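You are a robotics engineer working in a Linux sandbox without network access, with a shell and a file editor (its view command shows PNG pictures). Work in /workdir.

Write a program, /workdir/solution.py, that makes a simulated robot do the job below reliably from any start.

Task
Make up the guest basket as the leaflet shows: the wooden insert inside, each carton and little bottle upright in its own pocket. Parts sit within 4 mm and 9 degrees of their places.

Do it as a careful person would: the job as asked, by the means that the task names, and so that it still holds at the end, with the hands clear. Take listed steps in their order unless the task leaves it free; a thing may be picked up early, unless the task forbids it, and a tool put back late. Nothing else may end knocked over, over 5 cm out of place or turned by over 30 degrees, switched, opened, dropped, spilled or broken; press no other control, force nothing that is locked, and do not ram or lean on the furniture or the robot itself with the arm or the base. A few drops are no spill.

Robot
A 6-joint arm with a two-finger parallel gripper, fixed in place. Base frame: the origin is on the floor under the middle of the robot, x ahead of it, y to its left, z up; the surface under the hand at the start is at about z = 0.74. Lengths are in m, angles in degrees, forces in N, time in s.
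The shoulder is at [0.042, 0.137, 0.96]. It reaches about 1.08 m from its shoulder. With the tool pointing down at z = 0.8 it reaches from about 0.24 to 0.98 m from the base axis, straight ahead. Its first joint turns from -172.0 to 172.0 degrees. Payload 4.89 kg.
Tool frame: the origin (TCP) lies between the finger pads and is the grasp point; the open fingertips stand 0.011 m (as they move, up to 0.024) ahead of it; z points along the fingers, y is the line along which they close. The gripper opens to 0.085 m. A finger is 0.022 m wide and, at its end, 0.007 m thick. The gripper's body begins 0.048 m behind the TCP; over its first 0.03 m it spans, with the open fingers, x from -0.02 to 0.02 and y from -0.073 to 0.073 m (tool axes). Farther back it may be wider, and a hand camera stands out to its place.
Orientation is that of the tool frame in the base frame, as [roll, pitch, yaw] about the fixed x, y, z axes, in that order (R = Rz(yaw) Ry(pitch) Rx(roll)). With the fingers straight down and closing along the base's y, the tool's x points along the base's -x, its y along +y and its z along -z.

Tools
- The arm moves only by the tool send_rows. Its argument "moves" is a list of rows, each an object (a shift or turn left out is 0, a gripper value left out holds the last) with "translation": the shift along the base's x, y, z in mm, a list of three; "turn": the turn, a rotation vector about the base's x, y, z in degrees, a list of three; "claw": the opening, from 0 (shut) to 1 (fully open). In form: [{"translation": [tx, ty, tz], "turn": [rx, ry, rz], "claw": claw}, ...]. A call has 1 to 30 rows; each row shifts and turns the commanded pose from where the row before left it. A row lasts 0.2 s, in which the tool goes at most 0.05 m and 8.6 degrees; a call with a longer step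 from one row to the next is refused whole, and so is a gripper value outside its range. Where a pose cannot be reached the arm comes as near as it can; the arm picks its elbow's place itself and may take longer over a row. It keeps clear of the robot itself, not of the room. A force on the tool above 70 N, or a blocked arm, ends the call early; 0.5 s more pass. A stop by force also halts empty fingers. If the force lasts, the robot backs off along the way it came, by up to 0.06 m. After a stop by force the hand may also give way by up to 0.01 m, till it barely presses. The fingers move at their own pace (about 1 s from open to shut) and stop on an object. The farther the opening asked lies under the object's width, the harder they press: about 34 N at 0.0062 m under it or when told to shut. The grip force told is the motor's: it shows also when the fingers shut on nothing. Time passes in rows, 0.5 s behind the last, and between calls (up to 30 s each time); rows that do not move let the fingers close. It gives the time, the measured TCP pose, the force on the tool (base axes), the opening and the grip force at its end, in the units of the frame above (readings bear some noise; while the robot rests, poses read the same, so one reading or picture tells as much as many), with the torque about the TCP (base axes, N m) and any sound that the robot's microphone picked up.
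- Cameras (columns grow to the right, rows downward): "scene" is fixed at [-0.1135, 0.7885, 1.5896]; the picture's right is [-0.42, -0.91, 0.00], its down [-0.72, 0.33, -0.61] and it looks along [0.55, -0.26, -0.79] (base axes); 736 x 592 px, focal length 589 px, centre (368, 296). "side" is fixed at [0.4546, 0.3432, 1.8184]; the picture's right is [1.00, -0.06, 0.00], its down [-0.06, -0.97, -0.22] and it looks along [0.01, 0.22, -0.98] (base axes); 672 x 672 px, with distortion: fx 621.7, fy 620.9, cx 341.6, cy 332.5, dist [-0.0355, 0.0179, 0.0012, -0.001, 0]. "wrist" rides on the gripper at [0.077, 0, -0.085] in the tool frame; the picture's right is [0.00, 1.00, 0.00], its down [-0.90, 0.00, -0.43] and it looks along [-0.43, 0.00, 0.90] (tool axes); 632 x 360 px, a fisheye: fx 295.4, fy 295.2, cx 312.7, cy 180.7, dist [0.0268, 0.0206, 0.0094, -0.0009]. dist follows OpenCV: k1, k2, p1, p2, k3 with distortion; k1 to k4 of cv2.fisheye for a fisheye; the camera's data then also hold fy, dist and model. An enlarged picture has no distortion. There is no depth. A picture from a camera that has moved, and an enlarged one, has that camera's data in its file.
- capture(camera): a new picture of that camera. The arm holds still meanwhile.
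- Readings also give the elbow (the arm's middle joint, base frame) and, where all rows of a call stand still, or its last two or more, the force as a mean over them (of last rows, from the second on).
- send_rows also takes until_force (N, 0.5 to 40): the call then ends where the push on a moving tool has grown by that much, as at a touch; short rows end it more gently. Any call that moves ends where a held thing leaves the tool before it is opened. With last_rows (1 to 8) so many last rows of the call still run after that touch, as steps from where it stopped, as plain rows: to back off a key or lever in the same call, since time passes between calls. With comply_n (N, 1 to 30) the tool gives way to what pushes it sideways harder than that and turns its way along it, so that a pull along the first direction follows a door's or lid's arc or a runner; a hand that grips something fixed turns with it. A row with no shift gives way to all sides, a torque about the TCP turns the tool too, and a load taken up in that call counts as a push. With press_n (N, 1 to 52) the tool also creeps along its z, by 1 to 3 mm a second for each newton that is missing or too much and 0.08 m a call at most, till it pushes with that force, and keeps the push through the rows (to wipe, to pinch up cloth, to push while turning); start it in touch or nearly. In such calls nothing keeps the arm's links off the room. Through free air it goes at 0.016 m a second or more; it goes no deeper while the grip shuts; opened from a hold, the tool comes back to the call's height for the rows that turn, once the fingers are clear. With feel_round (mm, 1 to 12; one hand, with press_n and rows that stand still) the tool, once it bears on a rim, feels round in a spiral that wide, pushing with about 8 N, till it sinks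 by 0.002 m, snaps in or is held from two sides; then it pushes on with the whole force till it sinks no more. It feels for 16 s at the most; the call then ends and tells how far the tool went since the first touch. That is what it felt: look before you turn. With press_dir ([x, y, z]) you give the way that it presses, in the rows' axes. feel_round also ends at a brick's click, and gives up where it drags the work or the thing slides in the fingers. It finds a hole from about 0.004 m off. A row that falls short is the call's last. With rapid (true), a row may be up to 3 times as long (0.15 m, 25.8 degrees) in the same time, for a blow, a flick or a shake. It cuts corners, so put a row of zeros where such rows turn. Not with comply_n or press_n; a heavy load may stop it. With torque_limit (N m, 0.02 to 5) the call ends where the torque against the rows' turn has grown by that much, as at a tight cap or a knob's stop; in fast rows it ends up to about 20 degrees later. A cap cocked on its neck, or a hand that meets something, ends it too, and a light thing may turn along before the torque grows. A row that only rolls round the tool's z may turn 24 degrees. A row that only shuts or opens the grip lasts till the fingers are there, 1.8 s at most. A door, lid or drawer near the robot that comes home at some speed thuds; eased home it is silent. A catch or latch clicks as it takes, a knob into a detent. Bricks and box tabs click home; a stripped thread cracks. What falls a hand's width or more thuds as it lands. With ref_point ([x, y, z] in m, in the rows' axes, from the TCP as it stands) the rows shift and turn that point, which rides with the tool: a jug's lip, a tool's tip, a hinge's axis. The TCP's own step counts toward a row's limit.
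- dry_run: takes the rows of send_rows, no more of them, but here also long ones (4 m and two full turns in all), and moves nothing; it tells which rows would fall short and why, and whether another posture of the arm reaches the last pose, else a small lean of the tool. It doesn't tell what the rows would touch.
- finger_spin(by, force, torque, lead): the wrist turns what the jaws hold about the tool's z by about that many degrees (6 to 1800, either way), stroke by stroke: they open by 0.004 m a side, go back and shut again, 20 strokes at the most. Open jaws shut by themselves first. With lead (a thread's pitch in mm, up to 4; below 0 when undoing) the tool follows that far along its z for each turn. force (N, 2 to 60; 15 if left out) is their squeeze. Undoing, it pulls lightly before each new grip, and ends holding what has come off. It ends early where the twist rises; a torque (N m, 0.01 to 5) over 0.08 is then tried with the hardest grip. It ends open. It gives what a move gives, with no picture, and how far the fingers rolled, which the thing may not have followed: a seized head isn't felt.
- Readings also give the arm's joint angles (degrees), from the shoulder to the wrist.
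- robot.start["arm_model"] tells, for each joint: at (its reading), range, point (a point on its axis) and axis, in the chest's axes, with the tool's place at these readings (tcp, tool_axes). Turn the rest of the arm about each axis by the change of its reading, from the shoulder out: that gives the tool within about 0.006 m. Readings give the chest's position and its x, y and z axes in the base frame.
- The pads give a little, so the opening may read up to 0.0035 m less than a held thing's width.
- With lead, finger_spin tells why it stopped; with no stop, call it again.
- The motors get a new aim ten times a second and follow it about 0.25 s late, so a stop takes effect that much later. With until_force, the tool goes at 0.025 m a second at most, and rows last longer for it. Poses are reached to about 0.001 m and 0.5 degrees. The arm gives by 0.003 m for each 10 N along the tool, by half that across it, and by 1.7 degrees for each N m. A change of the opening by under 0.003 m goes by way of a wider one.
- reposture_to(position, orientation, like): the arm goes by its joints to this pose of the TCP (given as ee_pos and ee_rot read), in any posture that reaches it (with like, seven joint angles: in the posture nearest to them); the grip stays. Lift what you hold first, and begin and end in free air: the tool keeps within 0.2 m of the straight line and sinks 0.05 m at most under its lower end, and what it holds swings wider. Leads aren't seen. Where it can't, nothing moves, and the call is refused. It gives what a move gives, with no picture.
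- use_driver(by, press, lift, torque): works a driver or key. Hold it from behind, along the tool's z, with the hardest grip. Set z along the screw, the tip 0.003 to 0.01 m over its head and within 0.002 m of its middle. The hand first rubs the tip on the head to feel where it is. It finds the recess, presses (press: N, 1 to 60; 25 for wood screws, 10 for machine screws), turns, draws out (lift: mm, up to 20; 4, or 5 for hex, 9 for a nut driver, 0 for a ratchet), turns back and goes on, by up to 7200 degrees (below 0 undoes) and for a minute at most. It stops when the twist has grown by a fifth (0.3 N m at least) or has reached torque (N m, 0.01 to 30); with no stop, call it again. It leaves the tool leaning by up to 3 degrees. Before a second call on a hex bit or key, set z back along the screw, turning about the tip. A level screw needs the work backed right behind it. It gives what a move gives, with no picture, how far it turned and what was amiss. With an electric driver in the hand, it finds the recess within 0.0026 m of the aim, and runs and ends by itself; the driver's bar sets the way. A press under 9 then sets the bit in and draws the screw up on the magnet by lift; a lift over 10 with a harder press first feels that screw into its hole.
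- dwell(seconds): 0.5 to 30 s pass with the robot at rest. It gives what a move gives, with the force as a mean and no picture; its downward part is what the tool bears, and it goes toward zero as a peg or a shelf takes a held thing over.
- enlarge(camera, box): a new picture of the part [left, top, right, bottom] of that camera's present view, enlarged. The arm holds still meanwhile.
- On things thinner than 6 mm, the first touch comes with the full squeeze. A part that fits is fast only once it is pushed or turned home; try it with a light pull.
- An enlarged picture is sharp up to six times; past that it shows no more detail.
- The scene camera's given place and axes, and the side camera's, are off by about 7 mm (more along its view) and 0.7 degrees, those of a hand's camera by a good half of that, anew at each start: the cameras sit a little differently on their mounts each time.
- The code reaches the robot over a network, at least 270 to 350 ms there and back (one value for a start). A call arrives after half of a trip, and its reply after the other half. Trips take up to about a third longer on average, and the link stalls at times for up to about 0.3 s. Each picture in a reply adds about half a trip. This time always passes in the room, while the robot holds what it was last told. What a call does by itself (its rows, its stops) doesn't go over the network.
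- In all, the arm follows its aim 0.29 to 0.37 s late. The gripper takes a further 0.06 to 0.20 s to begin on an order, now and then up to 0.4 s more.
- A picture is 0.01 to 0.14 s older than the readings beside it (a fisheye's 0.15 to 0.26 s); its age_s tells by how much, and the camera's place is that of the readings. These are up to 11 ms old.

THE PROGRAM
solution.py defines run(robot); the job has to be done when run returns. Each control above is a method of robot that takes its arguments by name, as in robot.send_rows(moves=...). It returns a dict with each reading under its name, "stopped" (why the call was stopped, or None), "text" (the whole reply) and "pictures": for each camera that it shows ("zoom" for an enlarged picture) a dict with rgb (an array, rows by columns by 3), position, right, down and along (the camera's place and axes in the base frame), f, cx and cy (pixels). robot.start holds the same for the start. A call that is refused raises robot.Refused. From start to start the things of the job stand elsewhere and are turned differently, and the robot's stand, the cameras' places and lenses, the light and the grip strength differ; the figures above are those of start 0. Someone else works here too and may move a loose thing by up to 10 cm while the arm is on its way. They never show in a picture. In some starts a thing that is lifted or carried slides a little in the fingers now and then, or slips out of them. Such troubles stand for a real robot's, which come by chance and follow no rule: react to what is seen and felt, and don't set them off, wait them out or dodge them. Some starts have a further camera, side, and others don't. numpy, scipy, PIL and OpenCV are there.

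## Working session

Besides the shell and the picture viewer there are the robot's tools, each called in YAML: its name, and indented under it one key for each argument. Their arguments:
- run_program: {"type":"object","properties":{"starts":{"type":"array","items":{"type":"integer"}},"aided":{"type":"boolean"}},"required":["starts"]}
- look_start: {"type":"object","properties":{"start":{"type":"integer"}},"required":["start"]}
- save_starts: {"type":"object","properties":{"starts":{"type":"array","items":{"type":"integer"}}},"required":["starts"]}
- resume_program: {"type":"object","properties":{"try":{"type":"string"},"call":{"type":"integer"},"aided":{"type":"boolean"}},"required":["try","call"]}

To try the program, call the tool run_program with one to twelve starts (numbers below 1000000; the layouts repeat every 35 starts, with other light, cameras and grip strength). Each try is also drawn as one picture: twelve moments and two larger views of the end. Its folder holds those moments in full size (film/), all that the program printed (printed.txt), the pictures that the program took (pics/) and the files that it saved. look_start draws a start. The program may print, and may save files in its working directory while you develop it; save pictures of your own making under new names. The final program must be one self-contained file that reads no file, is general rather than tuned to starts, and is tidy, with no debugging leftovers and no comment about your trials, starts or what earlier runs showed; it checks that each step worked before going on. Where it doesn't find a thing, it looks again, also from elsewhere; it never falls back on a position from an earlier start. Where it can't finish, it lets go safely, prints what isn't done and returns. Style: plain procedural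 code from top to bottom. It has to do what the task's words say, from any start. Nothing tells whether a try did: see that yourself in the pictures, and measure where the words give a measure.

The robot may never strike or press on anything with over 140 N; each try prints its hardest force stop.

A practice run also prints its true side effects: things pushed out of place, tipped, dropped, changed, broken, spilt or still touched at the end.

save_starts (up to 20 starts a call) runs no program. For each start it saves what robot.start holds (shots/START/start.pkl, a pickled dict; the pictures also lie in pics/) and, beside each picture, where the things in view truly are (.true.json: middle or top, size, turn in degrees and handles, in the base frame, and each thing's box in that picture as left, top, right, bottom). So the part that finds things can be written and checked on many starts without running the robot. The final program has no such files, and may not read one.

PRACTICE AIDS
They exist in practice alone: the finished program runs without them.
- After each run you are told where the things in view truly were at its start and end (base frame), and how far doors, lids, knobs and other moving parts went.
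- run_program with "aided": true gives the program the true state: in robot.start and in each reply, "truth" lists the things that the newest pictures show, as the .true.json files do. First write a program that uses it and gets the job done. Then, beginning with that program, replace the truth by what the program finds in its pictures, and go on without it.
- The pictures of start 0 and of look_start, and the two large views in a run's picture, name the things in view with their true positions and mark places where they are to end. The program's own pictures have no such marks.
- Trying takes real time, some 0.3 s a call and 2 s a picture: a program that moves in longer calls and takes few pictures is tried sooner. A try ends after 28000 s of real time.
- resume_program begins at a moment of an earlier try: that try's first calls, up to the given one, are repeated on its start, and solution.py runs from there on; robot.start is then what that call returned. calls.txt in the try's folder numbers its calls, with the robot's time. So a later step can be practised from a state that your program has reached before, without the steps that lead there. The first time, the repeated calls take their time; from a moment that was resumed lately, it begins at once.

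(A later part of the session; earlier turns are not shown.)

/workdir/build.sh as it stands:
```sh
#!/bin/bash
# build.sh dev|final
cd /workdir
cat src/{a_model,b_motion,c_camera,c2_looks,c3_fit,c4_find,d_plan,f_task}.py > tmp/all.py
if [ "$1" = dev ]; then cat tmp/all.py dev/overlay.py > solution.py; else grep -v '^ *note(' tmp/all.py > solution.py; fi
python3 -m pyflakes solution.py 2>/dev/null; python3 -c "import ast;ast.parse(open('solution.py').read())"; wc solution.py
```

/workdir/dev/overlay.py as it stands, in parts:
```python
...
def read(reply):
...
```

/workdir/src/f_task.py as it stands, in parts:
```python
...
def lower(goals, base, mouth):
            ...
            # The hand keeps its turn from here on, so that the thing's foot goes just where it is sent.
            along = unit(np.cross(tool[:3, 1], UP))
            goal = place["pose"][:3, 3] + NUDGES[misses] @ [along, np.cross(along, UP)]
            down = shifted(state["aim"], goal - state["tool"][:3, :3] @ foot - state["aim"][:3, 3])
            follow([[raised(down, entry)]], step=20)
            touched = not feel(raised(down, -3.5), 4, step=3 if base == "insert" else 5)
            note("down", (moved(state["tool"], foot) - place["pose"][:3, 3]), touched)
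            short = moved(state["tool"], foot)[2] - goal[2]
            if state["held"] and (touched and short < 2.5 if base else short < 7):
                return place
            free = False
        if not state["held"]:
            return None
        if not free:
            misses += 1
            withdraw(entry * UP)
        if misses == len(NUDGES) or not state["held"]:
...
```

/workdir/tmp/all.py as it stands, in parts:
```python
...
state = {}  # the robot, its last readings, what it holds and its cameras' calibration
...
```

```bash
cd /workdir && cat src/c4_find.py
```

```text
# ---------------------------------------------------------------- finding things

# How freely a thing may shift along, and turn about, three axes.
LEVEL, LOOSE = np.array([1, 1, 0, 0, 0, 1]), np.ones(6)
GRIPPED, SLIDING = np.array([1, 0.1, 1, 0.1, 1.5, 0.1]), np.array([0.1, 0.1, 1, 0.1, 1.5, 0.1])
SNUG = np.array([0.15, 0.15, 0.15, 0.1, 0.07, 0.1])
FAINT, PLAUSIBLE, CONVINCING = 0.38, 0.5, 0.66  # ratings
SHOWN = 0.35  # the share of a thing's outline that a picture must show to tell anything about it


def scores(name, poses, views):
    """How well the colours in the pictures go with each of many poses; for one alone, hidden parts are left out."""
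    inset, total = 3.0 * max(1, extent(name) / 100), 0
    for colour, rows in edges(name, False):
        points, face, beyond, outward, _ = rows.astype(np.float32).transpose(1, 0, 2)
        gain, count = np.zeros((2, len(poses)))
        for view in views:
            local = (inverse(camera(view)) @ poses).astype(np.float32)
            eyes = -np.einsum("nij,ni->nj", local[:, :3, :3], local[:, :3, 3])
            least = np.linalg.norm(eyes, axis=1)[:, None] * grazing(rows)
            owner, row = np.nonzero((eyes @ face.T - dots(points, face) > least) &
                                    (eyes @ beyond.T - dots(points, beyond) <= least))
            places = (local[:, :3, :3] @ points.T + local[:, :3, 3:])[owner, :, row]
            across = (local[:, :3, :3] @ outward.T)[owner, :, row]
            across -= places * (dots(across, places) / dots(places, places))[:, None]
            inner, outer = (pixels_of(view, places + side * unit(across)) for side in (-inset, inset))
            shown = lookup(view["clear"], inner) * (places[:, 2] > 20)
            if len(poses) == 1:
                shown = shown * in_sight(view, moved(camera(view), places), skip=(name,))
            step = lookup(view["tones"], inner) - lookup(view["tones"], outer)
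            match = lookup(likeness(view, colour), inner) * (1 - 0.4 * lookup(likeness(view, colour), outer))
            gain += np.bincount(owner, shown * match * (1 - 0.02 / (dots(step, step) + 0.025)), len(poses))
            count += np.bincount(owner, shown, len(poses))
        total += np.sqrt((gain + 1) / (count + 4))
    return (total / len(edges(name, False))) ** 2


def best_first(name, poses, views):
    marks = [scores(name, poses[first:first + 1000], views) for first in range(0, len(poses), 1000)]
    return poses[np.argsort(-np.concatenate(marks))]


def frames(shifts, turns):
    poses = np.tile(np.eye(4), (len(turns), 1, 1))
    poses[:, :3, :3] = Rotation.from_rotvec(turns, degrees=True).as_matrix()
    poses[:, :3, 3] = shifts
    return poses


def climb(name, poses, views, spread, pivot=None):
    """Improve each pose by trying others near it. Gives them best first."""
    random = np.random.default_rng(0)
    pivots = np.array([frame(middle(name, pose)) if pivot is None else pivot for pose in poses])
    for scale in np.geomspace(1, 0.25, 7):
        steps = random.normal(size=(10 * np.count_nonzero(spread), 6)) * spread * scale
        steps[0] = 0
        tried = pivots[:, None] @ frames(steps[:, :3], steps[:, 3:]) @ (np.linalg.inv(pivots) @ poses)[:, None]
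        marks = scores(name, tried.reshape(-1, 4, 4), views).reshape(len(poses), -1)
        poses = tried[np.arange(len(poses)), marks.argmax(axis=1)]
    return poses[np.argsort(-marks.max(axis=1))]


def landmarks(name):
    """The patches by which a thing is spotted: colour, middle and radius."""
    if name == "basket":
        return [("cane", np.array([0, 0, 25.0]), 100.0)]
    if name == "leaflet":
        x, y, radius = DRAWINGS[-1]
        return [("print", moved(frame(turn=(LEAFLET_SLOPE, 0, 0)), (x, y, 0)), radius)]
    return [(colour, centre[:3, 3], np.sort(half)[1:].mean()) for (_, centre, half), colour in painted(name)
            if colour not in ("white", "dark")]


def spots(view, colour, radius):
    """The directions in which a picture shows patches of this colour and size."""
    eye = camera(view)
    radius *= view["f"] * max(0.5, -eye[2, 2]) / max(80, eye[2, 3] - TABLE - 30)
    shrink = max(1, radius / 5)
    image = likeness(view, colour).astype(np.float32) * view["clear"]
    image = cv2.resize(image, None, fx=1 / shrink, fy=1 / shrink, interpolation=cv2.INTER_AREA)
    near, far = (cv2.GaussianBlur(image, (0, 0), part * radius / shrink) for part in (0.5, 1.5))
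    blobs = near - 0.8 * far
    rows, columns = np.nonzero((blobs >= cv2.dilate(blobs, np.ones((5, 5)))) & (blobs > 0.08))
    best = np.argsort(-blobs[rows, columns])[:16]
    pixels = (np.c_[columns, rows][best] + 0.5) * shrink - 0.5
    return np.c_[(pixels - view["centre"]) / view["f"], np.ones(len(best))] @ eye[:3, :3].T


def at_heights(view, ray, heights):
    eye = camera(view)[:3, 3]
    return eye + ray * ((heights - eye[2]) / min(ray[2], -1e-3))[:, None]


def mismatch(name, a, b):
    """How far two poses of a thing are apart, its symmetries aside: (mm, degrees)."""
    turn = lean(a, b) if name in BOTTLES else min(size(turn_between(a @ spin, b)) for spin in symmetries(name))
    return size(middle(name, a) - middle(name, b)), turn


def distinct(name, poses, count, within):
    chosen, turn = [], np.degrees(1.5 * within / min(extent(name), 60))
    for pose in poses[:40 * count]:
        if len(chosen) < count and not any(np.less(mismatch(name, pose, other), (within, turn)).all() for other in chosen):
            chosen.append(pose)
    return np.array(chosen)


def possible(name, poses):
    """Those of many poses that have a thing within reach, over the table and not inside another."""
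    _, centre, half = solids(name)[0]
    middles = (poses @ centre)[:, :3, 3]
    fine = np.hypot(middles[:, 0] - AXIS[0], middles[:, 1]) < 1400
    if name == "insert" and "basket" in world:
        fine &= depth_outside("basket", world["basket"], poses[:, :3, 3]) > -3
    if name in POCKETS:
        fine &= middles[:, 2] - np.abs(poses[:, 2, 2]) * half[2] > TABLE - 5
        for other in set(world) - {name}:
            fine &= depth_outside(other, world[other], middles) > (0 if other == "insert" else half.min() - 3)
    return poses[fine]


def level_guesses(name, views):
    """Poses, standing or lying on the table, that put one of a thing's landmarks on a like patch in a picture."""
    stances = np.array([frame((0, 0, TABLE), (0, 0, spin)) @ rest for rest in resting(name)
                        for spin in range(0, 1 if name in BOTTLES and rest[2, 2] ** 2 > 0.5 else 360,
                                          10 if extent(name) > 60 else 20)])
    found = [np.zeros((0, 4, 4))]
    if name == "insert" and "basket" in world:
        found.append(home(name) @ frames((0, 0, 0), np.outer(np.arange(0, 360, 10), (0, 0, 1))))
    for view, (colour, centre, radius) in product(views, landmarks(name)):
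        marks = stances[:, :3, :3] @ centre + stances[:, :3, 3]
        heights, level = np.unique(np.round(marks[:, 2]), return_inverse=True)
        for ray in spots(view, colour, radius):
            places, poses = at_heights(view, ray, heights), stances.copy()
            poses[:, :2, 3] += (places[level] - marks)[:, :2]
            found.append(poses[in_sight(view, places, skip=(name,))[level]])
    return np.vstack(found)


def loose_guesses(name, views):
    """Poses turned every way, with a landmark at a place where several pictures show its colour."""
    found = [np.zeros((0, 4, 4))]
    turned = frames((0, 0, 0), Rotation.random(150 if name in BOTTLES else 2500, 0).as_rotvec(degrees=True))
    for colour, centre, radius in landmarks(name):
        heights = TABLE + np.arange(8, 100 + extent(name), 6)
        places = [at_heights(view, ray, heights) for view in views for ray in spots(view, colour, radius)]
        if not places:
            continue
        places, agreed = np.vstack(places), 0
        for view in views:
            patch = moved(camera(view), circle(7) * radius / 2) - camera(view)[:3, 3]
            match = lookup(likeness(view, colour), project(view, places[:, None] + patch)).mean(axis=1)
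            agreed += np.where(in_sight(view, places, skip=(name,)), match - 0.3, 0)
        chosen = []
        for place in places[np.argsort(-agreed)[:300]]:
            if len(chosen) < (12 if name in BOTTLES else 5) and all(size(place - other) > radius * 0.7 for other in chosen):
                chosen.append(place)
                found.append(frame(place) @ turned @ frame(-centre))
    return np.vstack(found)


def rated(name, pose, views, freedom, reach, pivot=None):
    """A pose fitted to the pictures, how well they bear it out and how much of the thing they show."""
    pose, seen = fit(name, pose, views, frame(middle(name, pose)) if pivot is None else pivot, freedom * reach, reach)
    share = max(seen["share"]) if seen else 0.0
    rating = (0.6 * support(seen) + 0.4 * scores(name, pose[None], views)[0]) * min(1, 0.6 + share)
    return {"pose": pose, "rating": rating, "share": share}


def candidates(name, views, guesses, freedom):
    """The few guesses that go best with the pictures, improved and rated."""
    rough, poses = max(5, extent(name) / 8), possible(name, guesses)
    for _ in range(2 if freedom is LOOSE else 1):
        if not len(poses):
            return []
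        poses = distinct(name, best_first(name, poses, views), 14, rough)
        poses = climb(name, poses, views, freedom * (rough, rough, rough, 8, 8, 8))
        if freedom is LOOSE and name not in BOTTLES:
            spins = frames((0, 0, 0), np.outer(np.arange(0, 360, 12), (0, 0, 1)))
            poses = best_first(name, (poses[:5, None] @ spins).reshape(-1, 4, 4), views)
        poses = possible(name, poses)
    found = [rated(name, pose, views, freedom, rough * 0.7) for pose in distinct(name, poses, 5, rough)]
    return [option for option in found if len(possible(name, option["pose"][None]))]


def is_level(name, pose):
    """Whether a thing rests flat on the table or, the insert, on the basket's floor."""
    heights = (TABLE, TABLE + BASKET_FLOOR) if name == "insert" else (TABLE,)
    return any(abs(middle(name, pose)[2] - middle(name, rest)[2] - height) < 1e-3
               for rest, height in product(resting(name), heights))


def is_seated(name, pose):
    return name in POCKETS and "insert" in world and size((pose - home(name))[:3, 3]) < 4 and lean(pose) < 9


def riders(name):
    """The things that are in the basket or on the insert."""
    if name not in ("basket", "insert") or name not in world:
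        return []
    radius = 95 if name == "basket" else 70
    return [other for other in set(world) - {"leaflet", "basket", name}
            if size(moved(inverse(world[name]), middle(other, world[other]))[:2]) < radius]


def best_of(options):
    return max(options, key=lambda option: option["rating"], default={"rating": 0})


def favoured(option, by):
    return dict(option, rating=option["rating"] + by)


def tracked(name, pose, views):
    """A thing fitted near a pose, with no more freedom than it has there."""
    if not is_seated(name, pose):
        return rated(name, pose, views, LEVEL if is_level(name, pose) else LOOSE, 4)
    leans, sway = ((0, -5.5, 5.5), 0.4) if is_long(name) else ((0,), 0)
    starts = [home(name) @ frame((0, 0, 11), (angle, 0, 0)) @ frame((0, 0, -11)) for angle in leans]
    freedom = np.array([0.3, 0.3, 0, sway, sway, 0.3])
    return favoured(best_of(rated(name, start, views, freedom, 3, start) for start in starts), 0.1)  # it stands in shade


def find(name, views, loosely):
    """The likeliest pose of a thing: in its pocket, flat on the table or, loosely, at any angle."""
    options = [tracked(name, home(name), views)] if name in POCKETS and "insert" in world else []
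    for guesses, freedom in [(level_guesses, LEVEL)] + [(loose_guesses, LOOSE)] * loosely:
        if best_of(option for option in options if option["share"] > SHOWN)["rating"] < CONVINCING:
            found = candidates(name, views, guesses(name, views), freedom)
            options += [favoured(option, -0.04 * (freedom is LOOSE)) for option in found]
    return best_of(option for option in options if option["share"] > SHOWN)


def observe(name, views, least=CONVINCING):
    """Measure a thing where it is thought to be, or find it elsewhere with at least this rating.

    False if it is missing. A thing whose place the pictures don't show is taken to be there still.
    """
    before = world.get(name)
    best = {"rating": 0, "share": 1} if before is None else tracked(name, before, views)
    if best["share"] < SHOWN:
        return True
    if best["rating"] < CONVINCING and not (name == "insert" and name in riders("basket")):
        loosely = before is None or not (is_level(name, before) or is_seated(name, before))
        other = find(name, views, loosely and name not in ("leaflet", "basket"))
        best = other if other["rating"] > max(least, best["rating"] + 0.08) else best
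    note("observe", name, [], best)
    if best["rating"] < min(least, PLAUSIBLE):
        return False
    pose = best["pose"]
    if before is not None:
        pose = min((pose @ spin for spin in symmetries(name)), key=lambda spun: size(turn_between(spun, before)))
        for other in riders(name) if name == "insert" or max(mismatch(name, pose, before)) > 3 else ():
            world[other] = pose @ inverse(before) @ world[other]
    world[name] = pose
    return True


def notice_changes(views, skip=()):
    """Measure anew what the pictures don't show quite in its old place. True if something has moved."""
    changed = False
    for name in [name for name in THINGS if name in world and name not in skip]:
        before = world[name]
        seen = tracked(name, before, views)
        if seen["share"] > 0.5 and (seen["rating"] < PLAUSIBLE or mismatch(name, before, seen["pose"])[0] > 3):
            observe(name, views)
            changed |= mismatch(name, before, world[name])[0] > 3
    return changed


def observe_grip(views):
    """Find the held thing, which may have slid and pivoted in the fingers. True if the pictures show it.

    The pictures tell some directions poorly, so of the poses that suit them the least changed one counts.
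    """
    name, tool = state["held"], state["tool"]
    gripped, pivot = tool @ state["gripped"], tool @ frame((0, 0, fingertip(state["opening"]) - 12))
    pivot = pivot @ frame(turn=(0, heading((-tool[2, 2], -tool[2, 0])), 0))  # its z points down, the way things slide

    def changed(start, freedom):
        option = rated(name, start, views, freedom, 3, pivot)
        change = inverse(pivot) @ option["pose"] @ inverse(gripped) @ pivot
        odds = 0.02 + size(change[:3, 3] / (50, 50, 400)) + size(turn_between(frame(), change)) / 300
        return favoured(option, -min(0.2, odds))

    def tried(*steps):
        steps = np.array(list(product(*steps)), float)
        poses = pivot @ frames(steps[:, :3], steps[:, 3:]) @ inverse(pivot) @ gripped
        return distinct(name, best_first(name, poses, views), 4, 3)

    options = [rated(name, gripped, views, SNUG, 2, pivot), changed(gripped, SLIDING)]
    options += [changed(start, SLIDING) for start in tried([0], [0], range(0, 15, 2), [0], range(-14, 15), [0])]
    if best_of(options)["rating"] < CONVINCING:
        starts = tried(range(-12, 13, 6), [0], range(-6, 19, 6), [0], range(-80, 81, 4), [0])
        options += [changed(start, GRIPPED) for start in climb(name, starts, views, np.array([2, 0, 2, 0, 2, 0]), pivot)]
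    if best_of(options)["rating"] < PLAUSIBLE:
        starts = climb(name, np.array([option["pose"] for option in options]), views, np.array([3, 2, 3, 12, 6, 12]), pivot)
        options += [changed(start, LOOSE) for start in starts[:2]]
    best = best_of(options)
    note("grip", name, options, best)
    if best["rating"] < FAINT:
        return False
    state["grip"] = inverse(tool) @ best["pose"]
    if best is not options[0]:
        state["gripped"] = state["grip"]
    return True


def calibrate(views, names, reach, doubt=None):
    """Correct one camera's place: the hand's by the way things move between views, the other by where they are."""
    source = views[0]["source"]
    riding, state["doubts"][source] = source == "wrist", MOUNT_DOUBTS[source] if doubt is None else doubt
    for name in names:
        if name in world and is_level(name, world[name]):
            pivot = frame(middle(name, world[name]))
            pose = fit(name, world[name], views, pivot, LEVEL * (5 if riding else 0.2), reach, source)[0]
            world[name] = pose if riding else world[name]


def calibrate_scene(view):
    """Find the scene camera's place from the things that the hand's camera has found."""
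    shifts = []
    for name in {"basket", "insert", *CARTONS} & set(world):
        grid = np.array(list(product(range(-40, 41, 5), range(-40, 41, 5), [0])), float)
        shifts.append(scores(name, frames(grid, 0 * grid) @ world[name], [view]))
    if shifts:
        state["mounts"]["scene"] = shifted(state["mounts"]["scene"], -grid[np.sum(shifts, axis=0).argmax()])
    for reach in (8, 3):
        calibrate([view], ["insert", "basket", *CARTONS, *BOTTLES], reach)
```

```bash
cd /workdir && cat src/d_plan.py dev/overlay.py tmp/digest.sh
```

```text
# ---------------------------------------------------------------- choosing a grasp

PICK_PLAYS, PLACE_PLAYS = (13, 7, 4.5), (8, 3.5)  # how much wider than a thing the fingers may stand
STAND_OFF = 30.0  # the length of the last, slow stretch to a grasp
DEAD_END = 25.0  # the cost of a stop on the table from which a thing can't go straight home
weighed = {}  # how the hand fits at the poses tried since the things were last seen
failures = []  # the tool's poses at which a thing could not be taken or put


@lru_cache(None)
def grasps(name):
    """Ways to hold a thing: (cost, width, the tool's pose in the thing's frame), cheapest first."""
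    if name == "insert":
        sides = [(0, 19.0, frame((0, 12, 0), (0, 0, spin))) for spin in range(0, 360, 15)]
        levels, reaches = [(0, 55)], [(0, 9), (0.5, 6)]
    elif name in BOTTLES:
        sides = [(0, 23.6, frame())]
        levels, reaches = [(0, 46), (1, 36), (2, 26)], [(0, 9), (0.3, 5), (1, 1)]
    else:
        _, width, depth, height = CARTONS[name]
        offsets = (0,) if is_long(name) else (0, -7, 7, -14, 14)
        sides = [(abs(x) / 20, depth, frame((x, 0, 0))) for x in offsets] + [(1, width, frame(turn=(0, 0, 90)))]
        levels = [(0, height - 10), (0.5, height - 22), (2, height / 2)]
        if is_long(name):
            levels = [(0, height - 22), (0.3, height - 36), (0.6, height - 50), (1, height - 10), (2, height / 2)]
        reaches = [(0, 9), (0.3, 6), (0.6, 1.5), (0.8, -1.8)]
    found = []
    for side_cost, width, side in sides:
        for tilt in (0, 15, 30, 45, 60, 75, 90, 135, -15, -30, -45, -90):
            for level_cost, level in levels:
                for reach_cost, reach in reaches:
                    grasp = side @ frame((0, 0, level), (0, -tilt, 0)) @ DOWN @ frame((0, 0, reach - fingertip(width)))
                    found.append((side_cost + level_cost + reach_cost + abs(tilt) / 20 + (tilt < 0), width, grasp))
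    return sorted(found, key=lambda way: way[0])


@lru_cache(None)
def skewed(name):
    """The same ways turned a little off the thing's faces, for when the arm can't line up with those."""
    return [(cost + 2, width + 1, frame(grasp[:3, 3], (0, 0, skew)) @ frame(-grasp[:3, 3]) @ grasp)
            for cost, width, grasp in grasps(name) for skew in (-10, 10)]


@lru_cache(None)
def pinches(name):
    """Ways to hold a thing by any two opposite sides and from any direction, for when it lies awkwardly."""
    kind, centre, half = solids(name)[0]
    random, found = np.random.default_rng(0), []
    for axis, turn in ((1, (0, 0, 0)), (0, (0, 0, 90)), (2, (90, 0, 0))):
        face = (half - 4) * (1 - np.eye(3)[axis]) * ((0.7, 0.7, 0) if kind == "rod" and axis == 2 else
                                                    (0, 0, 1) if kind == "rod" else 1)
        for _ in range(2400 // len(symmetries(name)) if half[axis] < 38 else 0):
            contact, aside, reach = random.uniform(-face, face), random.uniform(-6, 6), random.uniform(3, 12)
            grasp = centre @ frame(contact, turn) @ frame(turn=(0, random.uniform(0, 360), 0))
            found.append((size(contact) / 20 + abs(aside) / 6 + 6 / reach, 2 * half[axis],
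                          grasp @ frame((aside, 0, reach - fingertip(2 * half[axis])))))
    return sorted(found, key=lambda way: way[0])


@lru_cache(None)
def symmetries(name):
    period = 360 if name in ("insert", "leaflet") else 15 if name in BOTTLES else 180
    return [frame(turn=(0, 0, spin)) for spin in range(0, 360, period)]


def hand_fit(name, pose, tool, width, plays, slack=0.0):
    """How well the hand gets to a thing at this pose, with what opening and which way back; None if it can't.

    Slack lets a move that is under way go on with a little less room than it was planned with.
    """
    if tool[2, 2] > -0.45 + slack / 10 or not reachable(tool, 3 * slack) or not reachable(raised(tool, 110), 3 * slack):
        return None
    angles, least = joints(tool), 0.7 - slack
    strain = abs(angles[5]) / 150 + max(0, 35 - angles[2]) / 20 + max(0, abs(angles[4] - 90) - 45) / 15
    strain += sum(3 * max(0, 1 - size((tool - other)[:3, 3]) / 20 - size(turn_between(tool, other)) / 30)
                  for other in failures)
    for rank, play in enumerate(plays):
        points, margins = robot_points(tool, width + play, width)
        if (points[:, 2] - margins).min() < TABLE + 1.2 - 3 * slack or gap_to(name, pose, points, margins) < least:
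            return None
        room = gap(points, margins, skip=(name,))
        for slanted, back in enumerate((UP, -tool[:3, 2]) if room > least + 0.3 else ()):
            shifts = np.vstack([np.outer((0.25, 0.55, 1), back * STAND_OFF), back * STAND_OFF + np.outer((22, 50), UP)])
            swept = (points[::2] + shifts[:, None]).reshape(-1, 3), np.tile(margins[::2], len(shifts))
            if min(gap_to(name, pose, *swept), gap(*swept, skip=(name,))) > least:
                return {"cost": strain + rank ** 2 + max(0, 9 - room) / 3 + 2 * slanted, "tool": tool, "pose": pose,
                        "opening": width + play, "back": back * STAND_OFF, "roll": angles[5]}
    return None


def hand_fits(name, pose, way, plays, slack=0.0):
    """The fits of one way of holding a thing at this pose, over the thing's symmetries."""
    _, width, grasp = way
    key = (pose.tobytes(), grasp.tobytes(), plays, slack)
    if key not in weighed:
        fits = [hand_fit(name, pose @ spin, pose @ spin @ grasp, width, plays, slack) for spin in symmetries(name)]
        weighed[key] = [fit for fit in fits if fit]
    return weighed[key]


def plan_move(name, start, goals, ways, limit=np.inf):
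    """The best of the ways to take a thing from its start to one of the goals, given as (cost, pose)."""
    best = None
    for way, (goal_cost, goal) in product(ways, goals):
        if way[0] + goal_cost >= limit:
            continue
        places = hand_fits(name, goal, way, PLACE_PLAYS)
        for pick, place in product(places and hand_fits(name, start, way, PICK_PLAYS), places):
            cost = way[0] + goal_cost + pick["cost"] + place["cost"] + abs(pick["roll"] - place["roll"]) / 300
            if cost < limit:
                limit = cost
                best = dict(pick, name=name, width=way[1], grasp=inverse(start) @ pick["tool"], goal=goal, cost=cost)
    return best


def plan_place(goals):
    """How best to set the held thing down at one of the goals, as it sits in the fingers now."""
    weighed.clear()
    way = (0, state["width"], inverse(state["grip"]))
    fits = [dict(fit, goal=goal, cost=fit["cost"] + cost + 3 * slack + (size(turn_between(state["tool"], fit["tool"])) > 8))
            for (cost, goal), slack in product(goals, (0, 1))
            for fit in hand_fits(state["held"], goal, way, PLACE_PLAYS, slack)]
    return min(fits, key=lambda fit: fit["cost"], default=None)


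def home(name):
    if name == "insert":
        return raised(world["basket"], BASKET_FLOOR)
    return world["insert"] @ frame((*POCKETS[name], POCKET_FLOOR))


def home_goals(name):
    """The poses in which a thing may be set down in its place, as far as nothing is in their way."""
    pose = home(name)
    goals = [(0, pose)]
    if name == "insert":
        away = unit(pose[:3, 3] * (1, 1, 0))
        goals = [(2 * (1 - goal[:3, 1] @ away), goal) for goal in (pose, pose @ frame(turn=(0, 0, 180)))]
    if is_long(name):
        # Leant outward within its pocket's play, a long carton leaves room for a finger beside its neighbour.
        outward = np.sign(POCKETS[name][0])
        goals.append((1.5, pose @ frame((0, 0, 11), (0, 3.5 * outward, 0)) @ frame((0, 0, -10))))
    skip = [name, "insert", "basket"] + (riders(name) if name == "insert" else [])
    return [(cost, goal) for cost, goal in goals
            if all(gap(moved(raised(goal, height), hull(name)), skip=skip) > 1 for height in (0, 40, 80))]


def resting(name):
    """The ways in which a thing can rest on a level surface, with its middle over the origin."""
    if name not in POCKETS:
        return [frame()]
    half = solids(name)[0][2]
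    poses = [frame(), frame((0, half[2], half[1]), (90, 0, 0))]
    if name in CARTONS:
        poses.append(frame((-half[2], 0, half[0]), (0, 90, 0)))
    return poses + [frame((0, 0, 2 * half[2]), (180, 0, 0))]


def free_spots(name, here):
    """Places on the table, among those where things stood, that are roomy and in easy reach."""
    outline = cv2.convexHull(np.array(state["ground"], np.float32))
    low, high = outline.min(axis=(0, 1)), outline.max(axis=(0, 1))
    spots = np.array([(x, y, TABLE + 30) for x, y in product(np.arange(low[0], high[0], 30), np.arange(low[1], high[1], 30))
                      if cv2.pointPolygonTest(outline, (float(x), float(y)), False) >= 0
                      and 420 < np.hypot(x - AXIS[0], y) < 830]).reshape(-1, 3)
    rooms = np.min([depth_outside(other, pose, spots) for other, pose in world.items() if other != name], axis=0)
    rooms -= min(extent(name), 80)
    chosen = []
    for index in np.argsort(np.linalg.norm(spots - here, axis=1) / 4 - np.minimum(rooms, 100)):
        if rooms[index] > 15 and all(size(spots[index] - other) > 80 for other in chosen):
            chosen.append(spots[index])
    return [spot - 30 * UP for spot in chosen[:5]]


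def stops(name, spot):
    """The poses in which a thing can rest at a spot, each with the cost of taking it home from there."""
    goals, homes = [], home_goals(name) if {"basket", "insert"} <= {*world, name} else []
    for rest in resting(name)[1:3] if is_long(name) else resting(name):
        for spin in range(0, 1 if name in BOTTLES and rest[2, 2] ** 2 > 0.5 else 360, 30):
            goal = frame(spot, (0, 0, heading(spot - AXIS) + spin)) @ rest
            if gap(moved(goal, hull(name)), skip=(name,)) > 15:
                onward = plan_move(name, goal, homes, grasps(name), 13)
                goals.append((onward["cost"] if onward else DEAD_END, goal))
    return goals


def plan_detour(name, needed):
    """A move to a free spot: one from which the thing can go home or, if it is needed anyway, any."""
    start = world[name]
    for kind in (grasps, pinches, skewed):
        ways = [way for way in kind(name) if hand_fits(name, start, way, PICK_PLAYS)]
        for spot in free_spots(name, middle(name, start)) if ways else []:
            goals = stops(name, spot)
            plan = (needed or any(cost < DEAD_END for cost, _ in goals)) and plan_move(name, start, goals, ways)
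            if plan:
                return dict(plan, homeward=False)
    return None


def plan_next(name, due):
    """The next move for a thing: home if that is due and can be done, else to a better place on the table."""
    weighed.clear()
    plan = due and plan_move(name, world[name], home_goals(name), grasps(name))
    return dict(plan, homeward=True) if plan else plan_detour(name, not due or name in riders("basket"))


def plan_clearing(name, due):
    """A move that takes another thing out of this one's way."""
    places = np.array([middle(name, world[name]), middle(name, home(name))])
    near = sorted((depth_outside(other, world[other], places).min(), other) for other in set(POCKETS) & set(world) - {name})
    for _, other in near[:4]:
        pose = world.pop(other)
        helps = plan_next(name, due)
        world[other] = pose
        weighed.clear()
        plan = helps and plan_detour(other, True)
        if plan:
            return plan
    return None


import pickle, time, inspect as _inspect, os
np.set_printoptions(precision=1, suppress=True, linewidth=220)
NAMES={'guest basket':'basket','wooden insert':'insert','guest soap carton':'soap','shower cap carton':'shower cap','dental kit carton':'dental kit','comb carton':'comb','guest shampoo miniature':'shampoo','guest conditioner miniature':'conditioner','guest bath gel miniature':'bath gel','guest lotion miniature':'lotion','leaflet':'leaflet'}
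LOG={'n':0,'clock':0,'truth':{},'t0':time.process_time(),'force':0,'calls':0}
def say(*a): print('[%5.1f %3d %3.0f]'%(LOG['clock'],LOG['calls'],time.process_time()-LOG['t0']),*[round(float(x),2) if isinstance(x,float) else x for x in a],file=open('log.txt','a'))
def _err(n,p):
    t=LOG['truth'].get(n)
    if t is None or p is None or n=='leaflet': return ''
    c=moved(p,(0,0,33)) if n=='insert' else moved(p,(0,0,44)) if n=='basket' else middle(n,p)
    d=c-np.array(t['centre'])*1000; e=lean(p)-t['tilt']
    return 'err %s tilt %.1f/%d%s'%(d,lean(p),t['tilt'],' <<<<<' if size(d)>2.5 or abs(e)>3 else '')
def note(k,*a):
    if k in('observe','grip','snug'):
        n,o,b=a; extra=''
        if k in('grip','snug'): x=inverse(state['tool']@state['gripped'])@b['pose']; extra='change %.1fmm %.1fdeg'%(size(middle(n,x)-middle(n,np.eye(4))),size(turn_between(np.eye(4),x)))
        elif n in world and 'pose' in b: extra='change %.1fmm %.1fdeg'%mismatch(n,world[n],b['pose'])
        say('  ',k,n,'r %.2f'%b['rating'],'sh %.2f'%b.get('share',0),'(%.2f)'%o[0]['rating'] if k=='grip' else '',extra,_err(n,b.get('pose')),'<'+_inspect.stack()[2].function,'#%d'%(LOG['n']-1))
    elif k=='plan':
        p=a[0]; say('plan',*((p['name'],'home' if p['homeward'] else 'STOP %s'%p['goal'][:3,3],'cost %.1f tilt %.0f'%(p['cost'],lean(p['tool'],DOWN)),'w',p['width'],p['opening'],'at',p['grasp'][:3,3],'back',p['back']) if p else ('NONE',)))
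    else: say(k,*a)
def _truth(reply):
    for t in reply.get('truth') or []:
        n=NAMES[t['name']]; c=np.array(t['centre'])*1000; LOG['truth'][n]=t
        if n==state.get('held'):
            rel=moved(inverse(state['tool']),c); old=LOG.get('rel')
            if old is not None and old[0]==n and size(rel-old[1])>2.2: say('!! SLID',n,rel-old[1])
            LOG['rel']=(n,rel); LOG.pop(n,None)
        else:
            if n in LOG and size(c-LOG[n])>2.5: say('!! MOVED',n,c-LOG[n],'tilt',t['tilt'],'hand at',state['tool'][:3,3]-LOG[n])
            LOG[n]=c
    if not state.get('held'): LOG.pop('rel',None)
_read=read
def read(reply):
    LOG['clock']=reply['clock']; LOG['calls']+=reply is not state['robot'].start; h=state['held']; s=_read(reply)
    if s and 'as was asked' not in s: say('STOP',s,reply['force'])
    if h and not state['held']: say('!! DROPPED',h,state['tool'][:3,3])
    _truth(reply)
    if 'heard:' in reply['text']: say('HEARD',reply['text'].split('heard:')[1][:40].split('\n')[0])
    LOG['last']=reply
    if LOG['calls']>750: raise RuntimeError('dev cap')
    return s
def enlarged(source,box):
    reply=state["robot"].enlarge(camera=source, box=[int(value) for value in box]); LOG['calls']+=1; _truth(reply)
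    return make_view(source, reply["pictures"]["zoom"])
_make_view=make_view
def make_view(source,p):
    d={k:p[k] for k in p if k!='rgb'}; d.update(source=source,tool=state['tool'],opening=state['opening'],held=state['held'],grip=state.get('grip'),world=dict(world),truth=dict(LOG['truth']),clock=LOG['clock'],mounts=dict(state['mounts']),casts={k:list(v) for k,v in state['casts'].items()},ground=state.get('ground'),width=state.get('width'),tag=[f.function for f in _inspect.stack()[2:6]])
    pickle.dump(d,open('v%03d.pkl'%LOG['n'],'wb')); cv2.imwrite('v%03d.png'%LOG['n'],p['rgb'][:,:,::-1]); LOG['n']+=1
    return _make_view(source,p)
_travel=travel
def travel(*a):
    ok=_travel(*a)
    if not ok: say('!! TRAVEL failed in',_inspect.stack()[1].function,a[0][:3,3])
    return ok
_plan_next=plan_next
def plan_next(*a):
    p=_plan_next(*a)
    if not p: say('plan NONE')
    return p
_gauge=gauge
def gauge():
    m=dict(state['mounts']); _gauge(); say('gauge',*[(inverse(m[k])@state['mounts'][k])[:3,3] for k in m],mismatch('insert',world['insert'],home('insert')))
_take=take
def take(plan):
    note('plan',plan)
    ok=_take(plan); say('take',plan['name'],ok,'opening',state['opening']); return ok
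_run=run
def run(robot):
    try: _run(robot)
    except Exception:
        import traceback; say(traceback.format_exc()); raise
    say('END',{n:np.round(mismatch(n,world[n],home(n)),1).tolist() for n in sum(STEPS,[]) if {n,'basket','insert'}<=set(world)})
#!/bin/bash
for r in "$@"; do echo "== $r $(grep -h gauge runs/$r/log.txt | grep -v observe | head -1 | cut -d']' -f2- | sed 's/  */ /g' | cut -c1-50) misses: $(awk '/ plan [a-z]/{n=$0; sub(/.*plan /,"",n); n=substr(n,1,4)} / down /{if($0 !~ /True/ || $(NF-1)+0>3 || $(NF-2)+0>3) printf "%s ", n}' runs/$r/log.txt)"; grep -E '!!|<<<<<|STOP|HEARD|NONE|False opening|<search|<notice|Error' runs/$r/log.txt | grep -v 'take_stock' | grep -v 'STOP the push' | grep -v 'MOVED comb \[ *-\?[0-4]\. *-\?[0-4]\. ' | grep -v 'HEARD thud' | grep -v 'STOP stopped in row.*left the tool' | grep -v 'TRAVEL failed in lower' | sed 's/  */ /g' | cut -c1-140; done
```

```bash
cd /workdir && python3 - <<'E'
p='src/f_task.py'
s=open(p).read()
old='if state["held"] and (touched and short < 2.5 if base else short < 7):'
new='if state["held"] and short < 6 and (touched or not base):'
assert old in s
open(p,'w').write(s.replace(old,new))
E
./build.sh dev
```

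```text
 1753 10678 84258 solution.py
```

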